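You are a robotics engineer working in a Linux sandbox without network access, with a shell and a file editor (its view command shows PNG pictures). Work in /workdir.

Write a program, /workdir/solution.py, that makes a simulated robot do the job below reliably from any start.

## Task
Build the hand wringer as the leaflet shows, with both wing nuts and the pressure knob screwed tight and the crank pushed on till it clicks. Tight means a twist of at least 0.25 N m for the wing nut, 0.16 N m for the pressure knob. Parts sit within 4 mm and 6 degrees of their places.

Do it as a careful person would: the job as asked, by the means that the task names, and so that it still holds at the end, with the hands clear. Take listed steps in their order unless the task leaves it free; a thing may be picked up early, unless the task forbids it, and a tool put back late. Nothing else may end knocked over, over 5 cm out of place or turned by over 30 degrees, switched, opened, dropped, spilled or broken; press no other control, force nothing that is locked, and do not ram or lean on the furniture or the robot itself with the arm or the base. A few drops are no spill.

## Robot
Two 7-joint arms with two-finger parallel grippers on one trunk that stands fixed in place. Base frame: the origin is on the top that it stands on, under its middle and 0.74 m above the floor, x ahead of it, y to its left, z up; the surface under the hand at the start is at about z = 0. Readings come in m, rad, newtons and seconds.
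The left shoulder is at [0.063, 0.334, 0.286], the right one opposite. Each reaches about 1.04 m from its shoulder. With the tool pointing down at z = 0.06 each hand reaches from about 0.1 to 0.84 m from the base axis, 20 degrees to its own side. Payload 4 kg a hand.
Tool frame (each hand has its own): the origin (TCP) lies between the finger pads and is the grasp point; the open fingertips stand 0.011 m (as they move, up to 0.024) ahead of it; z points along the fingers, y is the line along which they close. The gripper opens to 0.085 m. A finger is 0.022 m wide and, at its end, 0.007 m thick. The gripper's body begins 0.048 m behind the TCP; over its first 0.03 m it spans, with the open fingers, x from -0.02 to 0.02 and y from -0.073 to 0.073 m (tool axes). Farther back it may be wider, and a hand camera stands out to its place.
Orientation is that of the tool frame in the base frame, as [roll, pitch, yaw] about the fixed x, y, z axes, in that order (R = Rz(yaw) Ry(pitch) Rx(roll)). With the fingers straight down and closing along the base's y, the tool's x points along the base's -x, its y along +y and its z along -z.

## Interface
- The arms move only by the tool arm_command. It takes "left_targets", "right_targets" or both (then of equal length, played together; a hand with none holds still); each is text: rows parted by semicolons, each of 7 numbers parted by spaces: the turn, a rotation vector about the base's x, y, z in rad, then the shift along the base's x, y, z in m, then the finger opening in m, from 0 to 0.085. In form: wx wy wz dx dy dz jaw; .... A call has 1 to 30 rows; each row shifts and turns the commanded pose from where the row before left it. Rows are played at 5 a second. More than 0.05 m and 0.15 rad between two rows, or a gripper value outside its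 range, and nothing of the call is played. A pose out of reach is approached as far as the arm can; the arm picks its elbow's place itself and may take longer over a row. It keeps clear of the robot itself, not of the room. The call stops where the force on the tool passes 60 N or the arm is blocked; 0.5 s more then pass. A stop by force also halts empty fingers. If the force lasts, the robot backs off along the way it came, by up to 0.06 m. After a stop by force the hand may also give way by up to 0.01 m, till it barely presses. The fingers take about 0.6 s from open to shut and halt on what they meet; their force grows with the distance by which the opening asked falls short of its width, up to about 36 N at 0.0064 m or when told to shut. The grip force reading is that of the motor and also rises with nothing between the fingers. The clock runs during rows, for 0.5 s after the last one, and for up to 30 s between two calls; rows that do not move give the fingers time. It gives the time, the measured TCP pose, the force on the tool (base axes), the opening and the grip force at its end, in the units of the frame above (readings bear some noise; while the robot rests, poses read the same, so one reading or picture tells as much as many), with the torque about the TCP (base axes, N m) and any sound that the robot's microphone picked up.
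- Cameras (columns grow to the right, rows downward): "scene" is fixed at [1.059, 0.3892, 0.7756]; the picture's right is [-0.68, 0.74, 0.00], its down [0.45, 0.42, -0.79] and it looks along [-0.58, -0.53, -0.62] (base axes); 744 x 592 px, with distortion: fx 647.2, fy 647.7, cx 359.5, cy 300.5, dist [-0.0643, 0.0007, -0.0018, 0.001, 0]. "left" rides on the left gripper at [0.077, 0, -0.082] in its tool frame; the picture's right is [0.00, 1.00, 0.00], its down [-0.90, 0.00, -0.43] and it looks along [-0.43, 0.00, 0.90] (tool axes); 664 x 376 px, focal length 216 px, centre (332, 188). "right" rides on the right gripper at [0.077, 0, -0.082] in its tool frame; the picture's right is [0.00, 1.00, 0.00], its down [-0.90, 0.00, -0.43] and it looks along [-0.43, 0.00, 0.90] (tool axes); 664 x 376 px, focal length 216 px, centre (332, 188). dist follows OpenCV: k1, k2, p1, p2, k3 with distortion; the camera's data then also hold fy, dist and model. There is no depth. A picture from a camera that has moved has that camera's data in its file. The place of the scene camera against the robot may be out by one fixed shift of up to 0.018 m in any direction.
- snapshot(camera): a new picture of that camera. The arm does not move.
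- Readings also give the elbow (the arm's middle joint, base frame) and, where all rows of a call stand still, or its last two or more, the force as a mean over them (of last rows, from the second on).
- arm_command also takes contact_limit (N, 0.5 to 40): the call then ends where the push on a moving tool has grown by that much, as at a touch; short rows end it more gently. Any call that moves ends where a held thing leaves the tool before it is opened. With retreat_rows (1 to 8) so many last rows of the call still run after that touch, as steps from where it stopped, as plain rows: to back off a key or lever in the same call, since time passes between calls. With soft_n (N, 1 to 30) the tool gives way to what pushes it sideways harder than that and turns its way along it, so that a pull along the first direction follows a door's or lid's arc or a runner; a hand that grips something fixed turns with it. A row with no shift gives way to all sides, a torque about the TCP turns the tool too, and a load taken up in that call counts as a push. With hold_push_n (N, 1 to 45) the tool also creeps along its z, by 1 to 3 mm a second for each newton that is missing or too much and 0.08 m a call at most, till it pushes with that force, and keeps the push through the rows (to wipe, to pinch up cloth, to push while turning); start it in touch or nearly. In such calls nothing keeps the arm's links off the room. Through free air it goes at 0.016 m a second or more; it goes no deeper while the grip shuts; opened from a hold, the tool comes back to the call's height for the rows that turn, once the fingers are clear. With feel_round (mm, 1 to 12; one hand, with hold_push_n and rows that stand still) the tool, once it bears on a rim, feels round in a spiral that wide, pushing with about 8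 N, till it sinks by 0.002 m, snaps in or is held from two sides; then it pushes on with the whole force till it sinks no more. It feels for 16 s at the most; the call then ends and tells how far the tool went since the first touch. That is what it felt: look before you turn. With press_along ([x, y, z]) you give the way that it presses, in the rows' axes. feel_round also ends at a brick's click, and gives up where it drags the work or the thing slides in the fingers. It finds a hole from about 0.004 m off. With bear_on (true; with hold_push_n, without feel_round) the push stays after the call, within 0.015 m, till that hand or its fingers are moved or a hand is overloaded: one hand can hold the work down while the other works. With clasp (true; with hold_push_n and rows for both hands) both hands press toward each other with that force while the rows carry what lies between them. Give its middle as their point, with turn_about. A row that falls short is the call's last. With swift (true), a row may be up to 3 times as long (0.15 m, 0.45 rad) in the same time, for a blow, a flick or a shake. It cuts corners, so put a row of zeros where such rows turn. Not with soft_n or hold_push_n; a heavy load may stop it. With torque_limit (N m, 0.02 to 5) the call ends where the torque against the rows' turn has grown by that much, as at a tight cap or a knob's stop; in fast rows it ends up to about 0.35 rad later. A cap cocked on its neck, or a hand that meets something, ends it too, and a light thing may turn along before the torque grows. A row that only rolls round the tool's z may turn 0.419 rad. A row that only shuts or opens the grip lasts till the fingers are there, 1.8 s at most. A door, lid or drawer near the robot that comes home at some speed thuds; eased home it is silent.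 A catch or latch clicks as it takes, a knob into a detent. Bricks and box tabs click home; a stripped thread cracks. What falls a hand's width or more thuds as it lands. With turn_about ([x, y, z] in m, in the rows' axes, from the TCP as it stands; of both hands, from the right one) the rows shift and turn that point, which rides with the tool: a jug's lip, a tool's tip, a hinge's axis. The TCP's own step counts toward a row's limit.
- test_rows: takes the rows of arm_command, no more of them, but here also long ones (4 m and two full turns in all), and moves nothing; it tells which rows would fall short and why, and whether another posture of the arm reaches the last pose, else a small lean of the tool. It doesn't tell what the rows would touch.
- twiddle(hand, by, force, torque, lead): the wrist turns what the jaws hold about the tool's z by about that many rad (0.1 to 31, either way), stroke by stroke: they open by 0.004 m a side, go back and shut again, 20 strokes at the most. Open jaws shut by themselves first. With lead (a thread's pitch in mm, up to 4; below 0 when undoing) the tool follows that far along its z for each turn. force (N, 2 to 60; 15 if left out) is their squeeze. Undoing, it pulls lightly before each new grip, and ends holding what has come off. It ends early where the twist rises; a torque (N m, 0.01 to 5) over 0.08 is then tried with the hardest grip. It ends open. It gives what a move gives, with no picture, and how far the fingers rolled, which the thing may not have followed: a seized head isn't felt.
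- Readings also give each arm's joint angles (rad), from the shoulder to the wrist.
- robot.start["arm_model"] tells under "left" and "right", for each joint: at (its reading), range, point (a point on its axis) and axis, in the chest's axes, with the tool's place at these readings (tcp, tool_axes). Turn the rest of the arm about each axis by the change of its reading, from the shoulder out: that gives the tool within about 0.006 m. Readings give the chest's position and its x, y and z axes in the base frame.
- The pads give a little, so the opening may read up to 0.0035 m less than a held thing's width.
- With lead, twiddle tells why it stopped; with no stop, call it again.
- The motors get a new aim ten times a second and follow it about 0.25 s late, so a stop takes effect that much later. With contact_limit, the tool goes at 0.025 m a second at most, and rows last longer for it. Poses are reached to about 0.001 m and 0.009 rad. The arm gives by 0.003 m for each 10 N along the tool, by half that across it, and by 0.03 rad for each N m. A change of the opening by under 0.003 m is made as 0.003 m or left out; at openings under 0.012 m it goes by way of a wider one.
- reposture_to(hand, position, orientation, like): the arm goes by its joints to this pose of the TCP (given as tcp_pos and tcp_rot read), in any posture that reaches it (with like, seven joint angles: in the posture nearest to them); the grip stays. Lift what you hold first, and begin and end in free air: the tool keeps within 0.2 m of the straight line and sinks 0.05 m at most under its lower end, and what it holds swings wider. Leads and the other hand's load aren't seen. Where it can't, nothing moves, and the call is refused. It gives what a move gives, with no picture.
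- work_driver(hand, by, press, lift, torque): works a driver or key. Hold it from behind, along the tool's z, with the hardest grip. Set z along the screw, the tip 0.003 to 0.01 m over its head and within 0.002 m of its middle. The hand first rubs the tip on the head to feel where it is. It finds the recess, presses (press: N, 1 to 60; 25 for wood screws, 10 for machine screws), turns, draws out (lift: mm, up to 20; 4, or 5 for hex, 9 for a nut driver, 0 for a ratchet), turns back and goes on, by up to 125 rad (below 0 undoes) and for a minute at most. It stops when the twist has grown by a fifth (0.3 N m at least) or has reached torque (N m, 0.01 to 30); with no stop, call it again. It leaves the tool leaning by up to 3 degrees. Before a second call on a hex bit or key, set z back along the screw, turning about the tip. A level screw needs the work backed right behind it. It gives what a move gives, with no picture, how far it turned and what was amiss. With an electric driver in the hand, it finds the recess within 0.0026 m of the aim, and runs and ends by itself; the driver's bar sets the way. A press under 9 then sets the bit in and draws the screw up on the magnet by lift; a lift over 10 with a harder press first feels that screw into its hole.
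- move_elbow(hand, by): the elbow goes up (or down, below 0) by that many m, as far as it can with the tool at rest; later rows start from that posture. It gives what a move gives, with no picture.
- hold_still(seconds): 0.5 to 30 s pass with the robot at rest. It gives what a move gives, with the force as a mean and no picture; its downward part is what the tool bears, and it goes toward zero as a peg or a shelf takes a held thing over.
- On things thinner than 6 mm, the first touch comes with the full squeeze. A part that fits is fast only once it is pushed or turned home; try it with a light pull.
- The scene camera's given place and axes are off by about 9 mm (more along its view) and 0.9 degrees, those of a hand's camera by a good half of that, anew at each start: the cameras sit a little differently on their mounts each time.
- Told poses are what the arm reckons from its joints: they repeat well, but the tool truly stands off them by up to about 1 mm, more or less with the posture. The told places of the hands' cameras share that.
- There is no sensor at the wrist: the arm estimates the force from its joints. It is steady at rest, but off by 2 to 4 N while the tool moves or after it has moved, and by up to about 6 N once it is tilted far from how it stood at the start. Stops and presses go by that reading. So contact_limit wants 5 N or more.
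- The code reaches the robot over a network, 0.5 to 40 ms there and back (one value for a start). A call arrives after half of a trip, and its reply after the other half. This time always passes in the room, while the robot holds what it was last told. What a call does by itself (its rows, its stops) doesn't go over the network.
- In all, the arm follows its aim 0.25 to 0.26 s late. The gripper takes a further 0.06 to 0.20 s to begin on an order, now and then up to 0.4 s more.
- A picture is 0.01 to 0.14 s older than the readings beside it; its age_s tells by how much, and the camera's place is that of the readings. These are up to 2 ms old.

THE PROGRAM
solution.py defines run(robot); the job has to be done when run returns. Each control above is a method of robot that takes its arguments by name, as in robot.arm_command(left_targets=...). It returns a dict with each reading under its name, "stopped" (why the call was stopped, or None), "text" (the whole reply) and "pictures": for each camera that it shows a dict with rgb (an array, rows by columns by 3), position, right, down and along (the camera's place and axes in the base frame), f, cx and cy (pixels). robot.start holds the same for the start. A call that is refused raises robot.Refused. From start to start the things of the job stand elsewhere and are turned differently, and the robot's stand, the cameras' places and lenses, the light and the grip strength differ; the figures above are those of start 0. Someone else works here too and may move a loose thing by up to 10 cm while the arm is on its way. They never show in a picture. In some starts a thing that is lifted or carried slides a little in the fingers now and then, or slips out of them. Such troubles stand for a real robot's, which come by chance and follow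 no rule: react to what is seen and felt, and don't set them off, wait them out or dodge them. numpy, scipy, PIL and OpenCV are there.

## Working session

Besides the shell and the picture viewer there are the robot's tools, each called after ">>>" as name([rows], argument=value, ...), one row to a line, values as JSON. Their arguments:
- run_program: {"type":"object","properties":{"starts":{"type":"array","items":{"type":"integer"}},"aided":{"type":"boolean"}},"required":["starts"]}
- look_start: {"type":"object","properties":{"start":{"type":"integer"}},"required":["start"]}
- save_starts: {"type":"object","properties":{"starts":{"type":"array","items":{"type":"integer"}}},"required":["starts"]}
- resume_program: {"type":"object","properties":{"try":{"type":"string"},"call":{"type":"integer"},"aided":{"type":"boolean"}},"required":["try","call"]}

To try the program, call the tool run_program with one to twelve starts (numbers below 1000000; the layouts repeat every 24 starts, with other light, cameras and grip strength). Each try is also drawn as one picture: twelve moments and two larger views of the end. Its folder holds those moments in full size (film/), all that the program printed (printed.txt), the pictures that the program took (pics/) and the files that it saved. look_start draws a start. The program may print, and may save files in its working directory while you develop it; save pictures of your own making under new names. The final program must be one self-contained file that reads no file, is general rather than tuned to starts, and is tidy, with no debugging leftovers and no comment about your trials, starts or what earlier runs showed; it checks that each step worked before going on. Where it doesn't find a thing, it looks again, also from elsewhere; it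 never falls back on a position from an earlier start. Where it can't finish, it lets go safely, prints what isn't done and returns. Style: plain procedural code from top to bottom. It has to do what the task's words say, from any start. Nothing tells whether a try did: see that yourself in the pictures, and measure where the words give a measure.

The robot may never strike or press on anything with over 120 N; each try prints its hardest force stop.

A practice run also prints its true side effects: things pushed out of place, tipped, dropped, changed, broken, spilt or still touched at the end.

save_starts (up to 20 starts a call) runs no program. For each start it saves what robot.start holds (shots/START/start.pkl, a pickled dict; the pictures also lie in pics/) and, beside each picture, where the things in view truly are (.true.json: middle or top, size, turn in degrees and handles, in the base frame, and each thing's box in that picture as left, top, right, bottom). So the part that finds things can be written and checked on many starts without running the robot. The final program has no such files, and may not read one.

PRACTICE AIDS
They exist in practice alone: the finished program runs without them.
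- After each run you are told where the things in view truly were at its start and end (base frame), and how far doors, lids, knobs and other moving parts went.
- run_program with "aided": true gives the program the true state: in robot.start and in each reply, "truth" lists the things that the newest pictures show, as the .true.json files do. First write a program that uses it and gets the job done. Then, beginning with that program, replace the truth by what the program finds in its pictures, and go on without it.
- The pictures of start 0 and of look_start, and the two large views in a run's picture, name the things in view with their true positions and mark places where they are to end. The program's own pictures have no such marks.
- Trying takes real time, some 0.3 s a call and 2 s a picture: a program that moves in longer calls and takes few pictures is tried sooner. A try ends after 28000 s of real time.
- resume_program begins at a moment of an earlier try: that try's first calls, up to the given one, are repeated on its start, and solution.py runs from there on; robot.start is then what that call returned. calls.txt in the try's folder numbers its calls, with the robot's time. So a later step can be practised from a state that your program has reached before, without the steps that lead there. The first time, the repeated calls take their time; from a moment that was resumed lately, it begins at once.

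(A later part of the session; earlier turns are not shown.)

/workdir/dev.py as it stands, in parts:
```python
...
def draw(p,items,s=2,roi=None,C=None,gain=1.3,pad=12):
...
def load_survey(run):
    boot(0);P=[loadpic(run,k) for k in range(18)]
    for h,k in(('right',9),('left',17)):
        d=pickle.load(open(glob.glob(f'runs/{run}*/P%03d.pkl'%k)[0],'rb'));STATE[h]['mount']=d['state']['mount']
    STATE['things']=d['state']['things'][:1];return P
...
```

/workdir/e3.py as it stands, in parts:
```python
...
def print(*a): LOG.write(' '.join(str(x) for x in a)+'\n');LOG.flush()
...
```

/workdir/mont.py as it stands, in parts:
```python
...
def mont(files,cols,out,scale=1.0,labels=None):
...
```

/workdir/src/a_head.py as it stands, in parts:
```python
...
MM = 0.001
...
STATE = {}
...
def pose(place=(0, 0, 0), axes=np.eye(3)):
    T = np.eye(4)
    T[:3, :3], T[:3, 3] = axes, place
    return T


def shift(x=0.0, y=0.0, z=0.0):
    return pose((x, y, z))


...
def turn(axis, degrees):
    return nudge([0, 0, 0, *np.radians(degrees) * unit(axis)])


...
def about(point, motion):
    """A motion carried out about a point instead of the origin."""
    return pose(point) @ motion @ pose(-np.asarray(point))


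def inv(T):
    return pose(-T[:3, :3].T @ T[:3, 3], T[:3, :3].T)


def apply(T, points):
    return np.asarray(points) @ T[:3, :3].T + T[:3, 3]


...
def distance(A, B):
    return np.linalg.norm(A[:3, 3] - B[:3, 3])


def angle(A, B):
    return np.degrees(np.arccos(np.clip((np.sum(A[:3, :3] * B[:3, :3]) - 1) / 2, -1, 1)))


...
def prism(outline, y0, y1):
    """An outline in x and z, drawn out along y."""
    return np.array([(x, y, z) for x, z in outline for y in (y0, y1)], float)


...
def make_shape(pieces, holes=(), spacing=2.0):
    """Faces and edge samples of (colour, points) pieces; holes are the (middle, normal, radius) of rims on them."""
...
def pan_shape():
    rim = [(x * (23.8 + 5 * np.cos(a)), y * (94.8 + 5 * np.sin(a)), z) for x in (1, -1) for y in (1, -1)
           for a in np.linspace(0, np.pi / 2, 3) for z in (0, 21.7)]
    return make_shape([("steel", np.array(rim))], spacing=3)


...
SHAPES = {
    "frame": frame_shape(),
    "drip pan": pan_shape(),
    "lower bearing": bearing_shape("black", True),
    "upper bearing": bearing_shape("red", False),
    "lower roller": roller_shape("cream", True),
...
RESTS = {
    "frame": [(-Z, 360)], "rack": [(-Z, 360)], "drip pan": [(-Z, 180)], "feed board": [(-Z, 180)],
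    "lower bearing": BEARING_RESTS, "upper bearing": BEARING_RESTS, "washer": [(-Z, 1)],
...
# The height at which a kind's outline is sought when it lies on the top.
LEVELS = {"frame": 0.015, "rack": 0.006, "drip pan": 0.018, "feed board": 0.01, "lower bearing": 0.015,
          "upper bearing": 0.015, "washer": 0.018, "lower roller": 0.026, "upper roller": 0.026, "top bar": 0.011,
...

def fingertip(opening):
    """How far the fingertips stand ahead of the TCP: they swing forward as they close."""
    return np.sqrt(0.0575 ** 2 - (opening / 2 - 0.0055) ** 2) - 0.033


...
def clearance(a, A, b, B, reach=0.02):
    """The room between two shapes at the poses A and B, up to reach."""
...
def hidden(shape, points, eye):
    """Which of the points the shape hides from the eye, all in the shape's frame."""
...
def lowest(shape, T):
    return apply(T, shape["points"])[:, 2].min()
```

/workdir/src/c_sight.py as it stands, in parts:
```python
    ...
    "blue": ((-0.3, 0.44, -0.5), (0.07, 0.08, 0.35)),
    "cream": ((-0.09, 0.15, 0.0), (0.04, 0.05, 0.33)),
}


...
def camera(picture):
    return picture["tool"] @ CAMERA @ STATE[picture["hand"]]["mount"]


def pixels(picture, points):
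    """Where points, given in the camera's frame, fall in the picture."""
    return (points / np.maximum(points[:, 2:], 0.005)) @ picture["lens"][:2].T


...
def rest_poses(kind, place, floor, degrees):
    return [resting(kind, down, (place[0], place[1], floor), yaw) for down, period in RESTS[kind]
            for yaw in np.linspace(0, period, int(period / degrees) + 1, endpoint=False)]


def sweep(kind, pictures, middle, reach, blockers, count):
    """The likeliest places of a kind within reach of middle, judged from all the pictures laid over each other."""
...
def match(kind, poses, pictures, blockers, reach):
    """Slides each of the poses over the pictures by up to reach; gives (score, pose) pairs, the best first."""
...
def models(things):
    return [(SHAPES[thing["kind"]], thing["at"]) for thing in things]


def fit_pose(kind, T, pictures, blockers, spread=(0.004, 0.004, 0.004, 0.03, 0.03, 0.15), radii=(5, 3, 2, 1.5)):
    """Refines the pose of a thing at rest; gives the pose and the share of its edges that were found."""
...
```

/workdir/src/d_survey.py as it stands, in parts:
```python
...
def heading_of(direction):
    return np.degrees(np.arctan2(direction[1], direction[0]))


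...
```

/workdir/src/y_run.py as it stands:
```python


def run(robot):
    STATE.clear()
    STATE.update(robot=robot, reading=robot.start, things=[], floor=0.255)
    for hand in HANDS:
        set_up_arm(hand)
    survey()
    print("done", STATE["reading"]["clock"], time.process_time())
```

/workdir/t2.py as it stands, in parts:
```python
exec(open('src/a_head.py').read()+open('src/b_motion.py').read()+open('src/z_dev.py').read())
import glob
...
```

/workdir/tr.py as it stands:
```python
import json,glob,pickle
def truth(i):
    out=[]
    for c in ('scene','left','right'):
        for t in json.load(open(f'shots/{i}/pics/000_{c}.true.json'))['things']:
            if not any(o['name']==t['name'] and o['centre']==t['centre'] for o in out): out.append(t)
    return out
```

View /workdir/v/a.png

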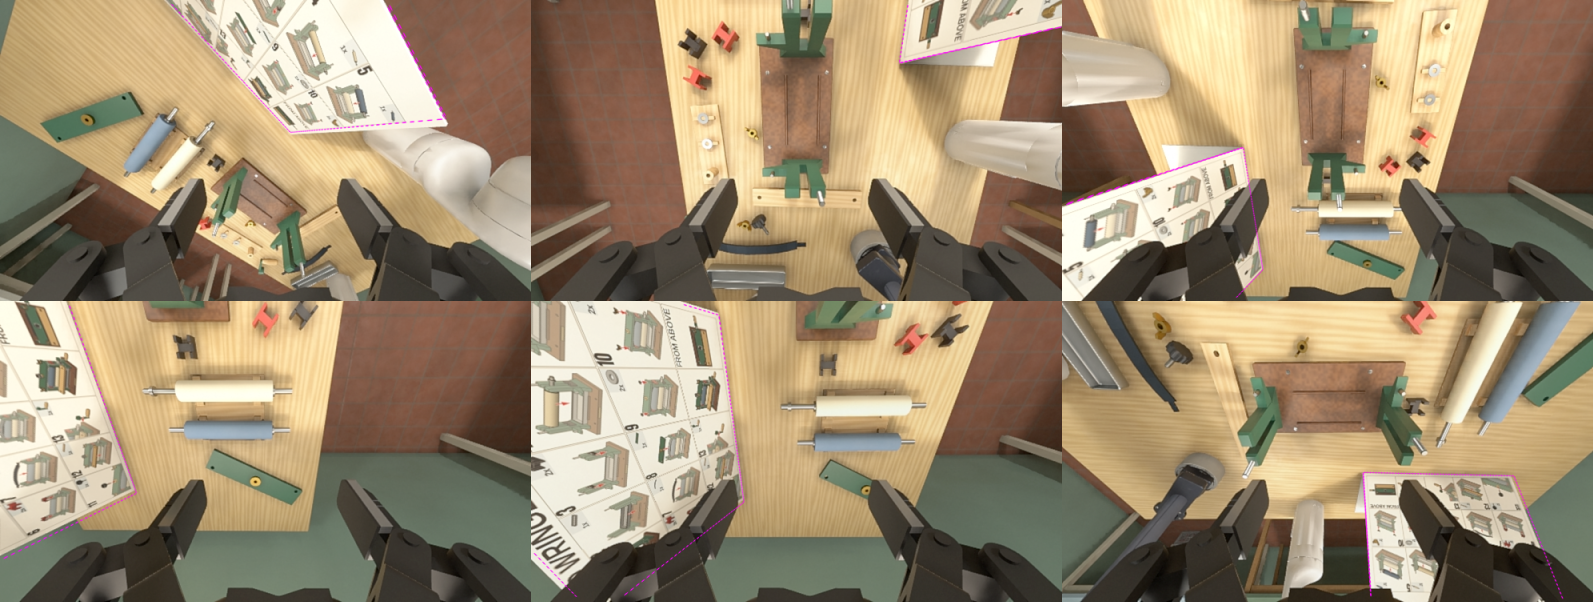

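```bash
cd /workdir && python3 - <<'EOF'
s=open('src/a_head.py').read()
s=s.replace('''    "drip pan": pan_shape(),
''','''    "leaflet": make_shape([("paper", prism([(0, 0), (-150, 260), (-150, 0)], -217.5, 217.5))], spacing=8),
    "drip pan": pan_shape(),
''')
s=s.replace('''    "frame": [(-Z, 360)], "rack"''','''    "frame": [(-Z, 360)], "leaflet": [(-Z, 180)], "rack"''')
s=s.replace('''LEVELS = {"frame": 0.015,''','''LEVELS = {"frame": 0.015, "leaflet": 0.0,''')
s=s.replace('''

def fingertip(opening):''','''# The heights of what a kind may lie on.
FLOORS = {"washer": (0.0157, 0.0), "lower roller": (0.006,), "upper roller": (0.006,)}


def fingertip(opening):''')
open('src/a_head.py','w').write(s)
s=open('src/c_sight.py').read()
s=s.replace('''    "cream": ((-0.09, 0.15, 0.0), (0.04, 0.05, 0.33)),
''','''    "cream": ((-0.09, 0.15, 0.0), (0.04, 0.05, 0.33)),
    "paper": ((-0.14, 0.26, 0.2), (0.06, 0.09, 0.3)),
''')
open('src/c_sight.py','w').write(s)
s=open('src/d_survey.py').read()
s+='''

def middle_of(thing):
    return apply(thing["at"], SHAPES[thing["kind"]]["middle"])


def all_of(*kinds):
    return [thing for thing in STATE["things"] if thing["kind"] in kinds]


def best_views(pictures, kind, T, blockers, count=3):
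    """The pictures that show a thing at T most fully and most closely."""
    shape = SHAPES[kind]
    points = apply(T, shape["at"][::len(shape["at"]) // 25])
    merits = []
    for picture in pictures:
        C = camera(picture)
        local = apply(inv(C), points)
        spots = pixels(picture, local)
        shown = (local[:, 2] > 0.03) & np.all((spots > 6) & (spots < np.subtract(picture["rgb"].shape[1::-1], 7)), 1)
        for other, B in picture["hands"] + models(blockers):
            shown &= ~hidden(other, apply(inv(B), points), apply(inv(B), C[:3, 3]))
        offset = C[:3, 3] - points.mean(0)
        merits.append(shown.mean() ** 3 * abs(offset[2]) / np.linalg.norm(offset) ** 2.5)
    return [pictures[i] for i in np.argsort(merits)[::-1][:count] if merits[i] > 0.15 * max(merits)]


def examine(kind, rough, pictures, blockers):
    """Tries the ways in which a thing may lie near a rough pose; gives the best as a thing with its score."""
    shape = SHAPES[kind]
    middle = apply(rough, shape["middle"])
    views = best_views(pictures, kind, rough, blockers)
    if not views:
        return {"kind": kind, "at": rough, "score": 0.0}
    if shape["radius"] < 0.06:
        poses = [T for floor in FLOORS.get(kind, (0, 0.011)) for T in rest_poses(kind, middle, floor, 16)]
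    else:
        level = shift(z=FLOORS.get(kind, (0,))[0] - lowest(shape, rough)) @ rough
        poses = [about(middle, turn(Z, half + yaw)) @ level for half in (0, 180) for yaw in (-4, -2, 0, 2, 4)]
    starts = []
    for _, T in match(kind, poses, views, blockers, 0.012):
        if len(starts) < 4 and all(angle(T, other) > 25 or distance(T, other) > 0.008 for other in starts):
            starts.append(T)
    return max((judge(kind, T, views, blockers) for T in starts), key=lambda thing: thing["score"])


def judge(kind, T, views, blockers):
    """Fits a pose to the pictures and scores it by colours, outline and edges."""
    tip = 0.06 if SHAPES[kind]["radius"] < 0.06 else 0.005
    T, share = fit_pose(kind, T, views, blockers, (0.004, 0.004, 0.003, tip, tip, 0.15), (3, 2, 2, 1.5))
    sunk = max(0.0, -0.002 - lowest(SHAPES[kind], T))
    score = match(kind, [T], views, blockers, 0)[0][0] + share - 40 * sunk
    log("    judge", kind, apply(T, SHAPES[kind]["middle"]), T[2, :3], "%.0f" % heading_of(T[:3, 0]), "score %.2f share %.2f" % (score, share))  # DEV
    return {"kind": kind, "at": T, "score": score}


def overlap(a, b):
    """Whether two findings claim the same piece of the top."""
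    return (np.linalg.norm((middle_of(a) - middle_of(b))[:2]) < 0.014
            or clearance(SHAPES[a["kind"]], a["at"], SHAPES[b["kind"]], b["at"], 0.001) < -0.005)


def find_leaflet(pictures, frame):
    shape = SHAPES["leaflet"]
    found = []
    for T in sweep("leaflet", pictures, middle_of(frame), 0.6, [frame], 3):
        if T[:3, 0] @ frame["at"][:3, 0] < 0:
            T = about(apply(T, shape["middle"]), turn(Z, 180)) @ T
        for slide in (-0.03, 0, 0.03):
            found.append(fit_pose("leaflet", T @ shift(y=slide), pictures, [frame], (0.02, 0.02, 1e-4, 1e-4, 1e-4, 0.05),
                                  (12, 8, 5, 3, 2)))
    T, share = max(found, key=lambda pair: pair[1])
    return {"kind": "leaflet", "at": T, "score": share}


def find_rack(pictures, blockers):
    """Finds the rack under the two washers."""
    first, second = (middle_of(washer) for washer in all_of("washer"))
    found = []
    for a, b in ((first, second), (second, first)):
        T = pose((a + b) * (0.5, 0.5, 0)) @ turn(Z, heading_of(b - a) - 90) @ shift(y=0.03515)
        views = best_views(pictures, "rack", T, blockers, 4)
        found += [judge("rack", T, views, blockers)] if views else []
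    return max(found, key=lambda thing: thing["score"])


COUNTS = ({"top bar": 1, "lower roller": 1, "upper roller": 1, "leaf spring": 1, "drip pan": 1, "feed board": 1},
          {"lower bearing": 2, "upper bearing": 2, "washer": 2, "wing nut": 2, "pressure knob": 1, "crank": 1})


def take_stock(pictures):
    """Finds the parts that aren't known yet in the pictures, the long ones first."""
    frame = all_of("frame")[0]
    for counts in COUNTS:
        blockers = [thing for thing in STATE["things"] if thing["kind"] not in ("feed board", "rack")]
        found = []
        for kind, count in counts.items():
            if len(all_of(kind)) < count:
                places = sweep(kind, pictures, apply(frame["at"], (0.05, 0, 0)), 0.66, blockers, count + 2)
                found += [examine(kind, T, pictures, blockers) for T in places]
        for thing in sorted(found, key=lambda thing: -thing["score"]):
            log("  found", thing["kind"], middle_of(thing), "%.2f" % thing["score"])  # DEV
            if (len(all_of(thing["kind"])) < counts[thing["kind"]] and thing["score"] > 0.8
                    and not any(overlap(thing, other) for other in STATE["things"])):
                STATE["things"].append(thing)
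'''
open('src/d_survey.py','w').write(s)
EOF
sed -i 's/floor=0.255/floor=0.275/' src/y_run.py
cat > t5.py <<'EOF'
exec(open('dev.py').read())
from tr import truth
import re
NAME={'wringer washer':'washer','wringer crank':'crank'}
L=[]
def log(*a):L.append(' '.join(map(str,a)))
for run in sys.argv[1:]:
    P=load_survey(run);n=int(re.findall(r'start(\d+)',run)[0]);t=time.time();L.clear()
    fr=STATE['things'][0];lf=find_leaflet(P[:10],fr);STATE['things'].append(lf);t1=time.time()-t
    take_stock(P)
    if len(all_of('washer'))==2:STATE['things'].append(find_rack(P,all_of('frame','leaflet')))
    out=[]
    for t_ in truth(n%24):
        k=NAME.get(t_['name'],t_['name']);c=all_of(k)
        if not c:out.append(k+' MISSING');continue
        th=min(c,key=lambda x:np.linalg.norm(middle_of(x)-t_['centre']));e=np.linalg.norm(middle_of(th)-t_['centre'])/MM
        out.append('%s %.0f(%.2f)%s'%(k[:7],e,th['score'],'!!!' if e>4 else ''))
    print(run,'%.1f %.1fs'%(t1,time.time()-t),'leaflet %.2f'%lf['score'],(inv(fr['at'])@lf['at'])[:2,3],'rack',[round(r['score'],2) for r in all_of('rack')],'; '.join(out))
    open('v/%s.txt'%run,'w').write('\n'.join(L))
    mont([draw(P[k],[(t['kind'],t['at']) for t in STATE['things']],2,(60,0,540,290)) for k in(4,7,14,15)],2,'v/%s.png'%run,0.9)
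EOF
python3 t5.py 006_start24 007_start29 007_start30 007_start39 007_start41 007_start44 007_start45
```

```text
006_start24 2.8 48.1s leaflet 0.50 [-0.151 -0.35 ] rack [np.float64(1.62)] drip pa 4(1.45); lower b 3(1.78); upper b 2(2.18); lower b 1(1.91); upper b 3(2.26); lower r 1(1.71); upper r 2(1.55); leaf sp 1(1.85); top bar 2(2.31); washer 2(1.71); washer 1(1.76); feed bo 7(1.71)!!!; wing nu 3(1.71); wing nu 2(2.05); pressur 3(1.90); crank 1(1.77)
007_start29 2.4 50.5s leaflet 0.51 [-0.166 -0.351] rack [np.float64(2.04)] drip pa 1(1.73); lower b 1(1.90); upper b 2(2.19); lower b 1(1.87); upper b 1(2.42); lower r 2(1.72); upper r 1(1.52); leaf sp 2(2.06); top bar 2(2.36); washer 1(1.87); washer 1(1.88); feed bo 2(2.24); wing nu 2(2.31); wing nu 2(2.43); pressur 1(1.82); crank 1(1.94)
007_start30 2.5 46.2s leaflet 0.55 [-0.136 -0.341] rack [np.float64(1.77)] drip pa 1(1.75); lower b 1(1.82); upper b 2(2.23); lower b 1(1.74); upper b 1(2.23); lower r 1(1.65); upper r 2(1.46); leaf sp 2(2.03); top bar 2(2.41); washer 1(1.64); washer 1(1.67); feed bo 2(2.22); wing nu 3(2.44); wing nu 1(1.96); pressur 2(1.59); crank 1(1.82)
007_start39 2.6 48.5s leaflet 0.58 [-0.169 -0.39 ] rack [np.float64(1.76)] drip pa 2(1.73); lower b 2(1.86); upper b 2(2.27); lower b 4(1.41); upper b 4(2.29)!!!; lower r 2(1.52); upper r 1(1.43); leaf sp 2(1.94); top bar 2(2.33); washer 2(1.65); washer 2(1.69); feed bo 3(2.00); wing nu 2(2.08); wing nu 2(2.24); pressur 3(1.83); crank 3(1.84)
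007_start41 2.6 50.8s leaflet 0.51 [-0.207 -0.314] rack [np.float64(1.81)] drip pa 1(1.72); lower b 2(1.71); upper b 1(2.33); lower b 3(1.74); upper b 2(2.29); lower r 2(1.49); upper r 2(1.47); leaf sp 2(1.95); top bar 3(2.23); washer 2(1.73); washer 2(1.75); feed bo 1(2.25); wing nu 2(2.35); wing nu 2(1.95); pressur 3(1.64); crank 1(1.97)
007_start44 2.7 50.3s leaflet 0.45 [-0.195 -0.399] rack [np.float64(1.89)] drip pa 2(1.67); lower b 1(1.56); upper b 3(2.07); lower b 2(1.66); upper b 1(2.15); lower r 1(1.49); upper r 1(1.40); leaf sp 1(2.00); top bar 2(2.21); washer 1(1.78); washer 1(1.71); feed bo 2(2.29); wing nu 1(2.00); wing nu 1(2.33); pressur 1(1.67); crank 11(1.57)!!!
007_start45 3.1 50.2s leaflet 0.50 [-0.178 -0.256] rack [np.float64(1.84)] drip pa 3(1.42); lower b 1(1.77); upper b 1(2.17); lower b 3(1.58); upper b 3(2.13); lower r 1(1.62); upper r 2(1.49); leaf sp 2(1.85); top bar 2(2.28); washer 2(1.59); washer 2(1.78); feed bo 1(2.03); wing nu 2(2.08); wing nu 3(2.23); pressur 1(1.63); crank 2(1.72)
```

View /workdir/v/007_start44.png

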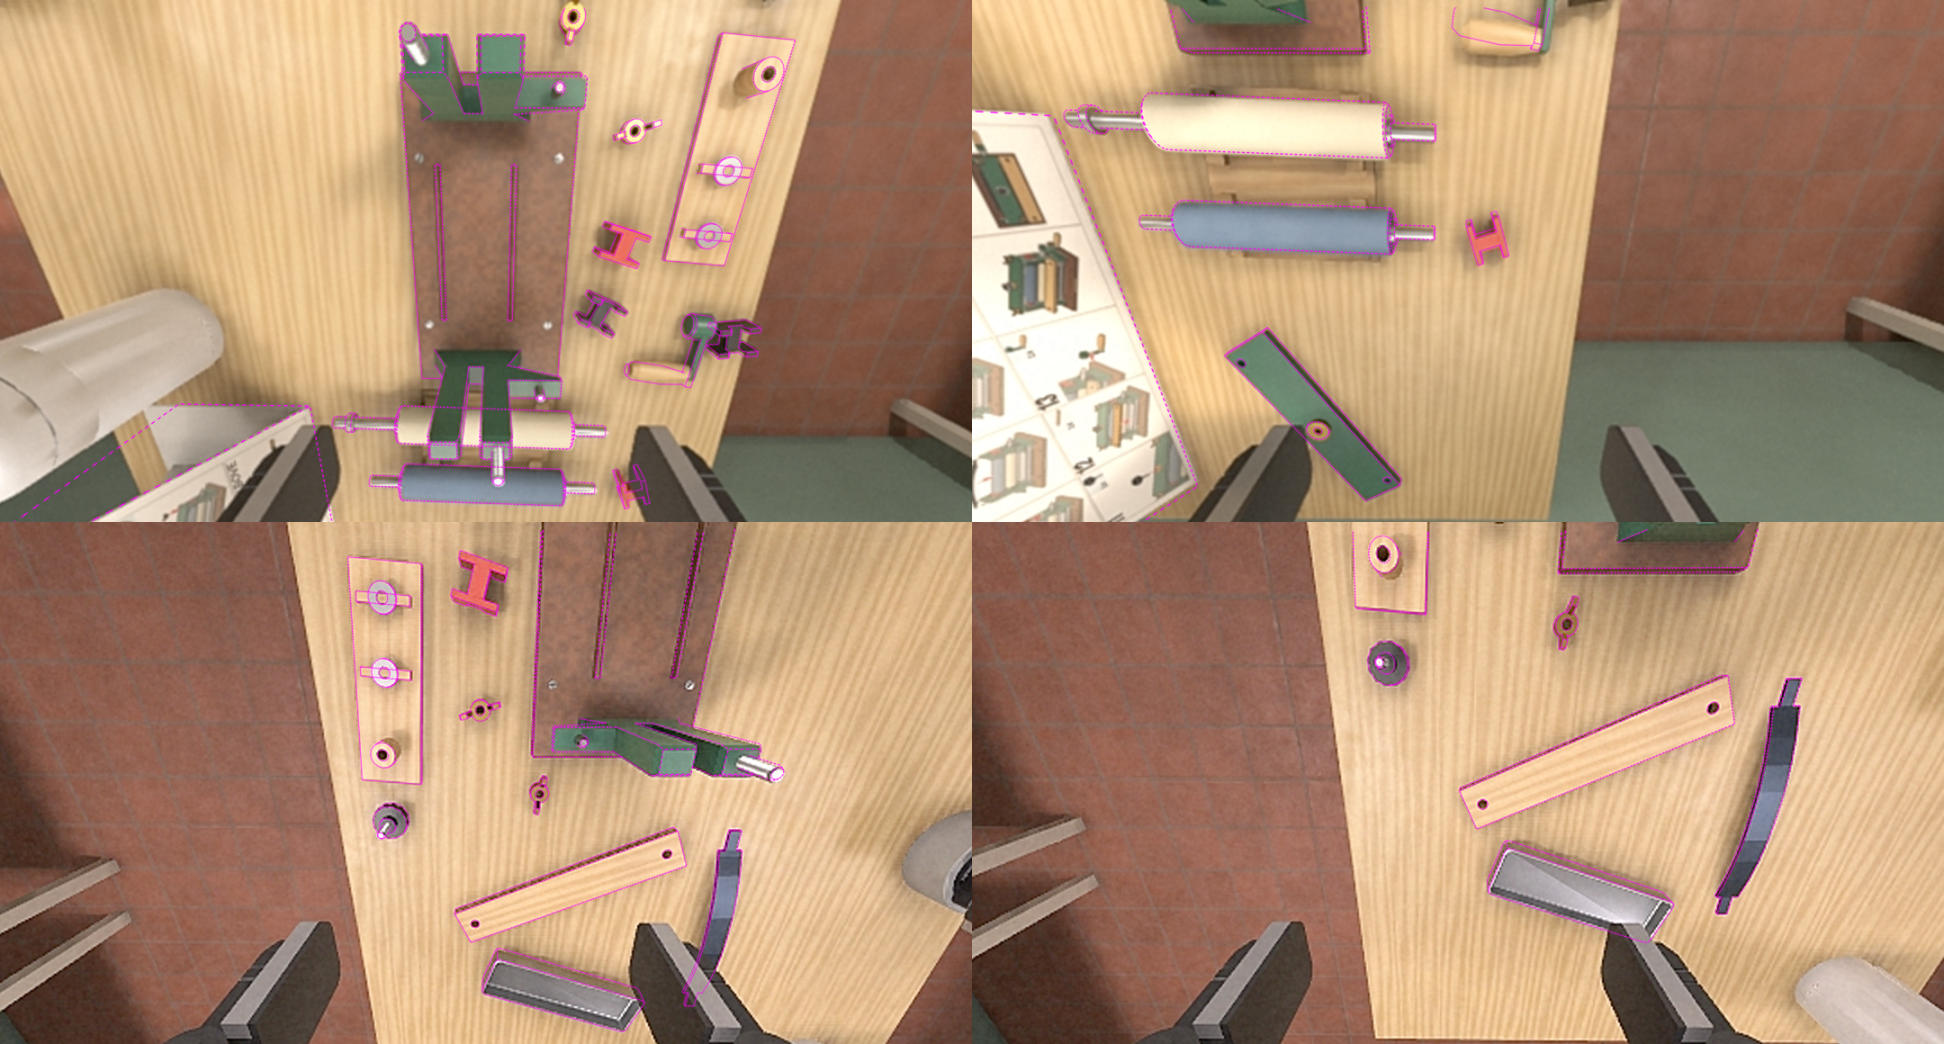

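```bash
cd /workdir && grep -E 'crank' v/007_start44.txt | head -30; grep -E 'board' v/006_start24.txt | head -16; grep found v/007_start44.txt | awk '{print $2,$3,$NF}' | tr '\n' ';'
```

```text
  sweep crank 1.21 [ 0.572 -0.342  0.012]
  sweep crank 0.95 [ 0.605 -0.342  0.034]
  sweep crank 0.90 [ 0.611 -0.285  0.012]
    judge crank [ 0.573 -0.341  0.014] [-1.     0.01  -0.024] -112 score 1.52 share 0.52
    judge crank [ 0.566 -0.337  0.02 ] [-0.995  0.008 -0.102] -104 score 1.57 share 0.57
    judge crank [ 0.573 -0.342  0.014] [ 1.    -0.019 -0.024] -31 score 1.21 share 0.38
    judge crank [ 0.564 -0.329  0.013] [ 1.    -0.007 -0.007] -67 score 1.09 share 0.29
    judge crank [ 0.601 -0.341  0.035] [0.024 1.    0.002] -174 score 1.29 share 0.44
    judge crank [ 0.599 -0.341  0.041] [0.018 1.    0.002] -171 score 1.28 share 0.43
    judge crank [ 0.603 -0.352  0.011] [-0.999  0.011 -0.035] -56 score 1.11 share 0.35
    judge crank [ 0.597 -0.35   0.024] [-0.999 -0.004  0.035] 136 score 1.11 share 0.36
    judge crank [ 0.618 -0.286  0.011] [-1.    -0.001  0.025] -83 score 1.18 share 0.41
    judge crank [ 0.599 -0.281  0.012] [-1.     0.014 -0.022] 100 score 1.09 share 0.34
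    judge crank [ 0.606 -0.283  0.013] [1.    0.004 0.018] 17 score 1.10 share 0.34
    judge crank [ 0.603 -0.281  0.021] [-1.    -0.008 -0.01 ] 153 score 1.05 share 0.33
  found crank [ 0.566 -0.337  0.02 ] 1.57
  found crank [ 0.601 -0.341  0.035] 1.29
  found crank [ 0.618 -0.286  0.011] 1.18
  sweep feed board 1.08 [ 0.312 -0.044  0.005]
  sweep feed board 0.80 [ 0.327 -0.074  0.005]
  sweep feed board 0.80 [ 0.435 -0.119  0.005]
    judge feed board [ 0.311 -0.043 -0.001] [0.004 0.001 1.   ] 109 score 1.70 share 0.72
    judge feed board [ 0.311 -0.043 -0.001] [-0.004 -0.001  1.   ] -71 score 1.71 share 0.72
    judge feed board [ 0.309 -0.036  0.005] [-0.    -0.001  1.   ] 113 score 1.13 share 0.33
    judge feed board [ 0.309 -0.036  0.005] [0.    0.001 1.   ] -67 score 1.13 share 0.33
    judge feed board [ 0.326 -0.071  0.005] [0.    0.001 1.   ] 125 score 1.03 share 0.21
    judge feed board [ 0.326 -0.071  0.005] [-0.    -0.001  1.   ] -55 score 1.03 share 0.21
    judge feed board [ 0.333 -0.077  0.004] [ 0. -0.  1.] 129 score 1.00 share 0.20
    judge feed board [ 0.333 -0.077  0.004] [-0.  0.  1.] -51 score 1.00 share 0.20
    judge feed board [ 0.435 -0.122  0.006] [-0.  0.  1.] 8 score 1.04 share 0.26
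    judge feed board [ 0.435 -0.122  0.006] [ 0. -0.  1.] -172 score 1.04 share 0.26
    judge feed board [ 0.426 -0.117  0.002] [-0.    -0.001  1.   ] 4 score 0.99 share 0.28
    judge feed board [ 0.426 -0.117  0.002] [0.    0.001 1.   ] -176 score 0.99 share 0.28
  found feed board [ 0.311 -0.043 -0.001] 1.71
feed board 2.29;top bar 2.21;leaf spring 2.00;drip pan 1.67;top bar 1.59;top bar 1.53;lower roller 1.49;leaf spring 1.49;leaf spring 1.41;upper roller 1.40;drip pan 1.35;lower roller 1.34;feed board 1.30;feed board 1.28;drip pan 1.21;upper roller 1.08;lower roller 1.04;upper roller 0.93;wing nut 2.33;upper bearing 2.15;upper bearing 2.07;wing nut 2.00;washer [ 1.78;washer [ 1.71;pressure knob 1.67;lower bearing 1.66;crank [ 1.57;lower bearing 1.56;crank [ 1.29;upper bearing 1.23;crank [ 1.18;pressure knob 0.99;pressure knob 0.97;washer [ 0.92;wing nut 0.83;wing nut 0.72;lower bearing 0.00;lower bearing 0.00;upper bearing 0.00;washer [-0.028 0.00;
```

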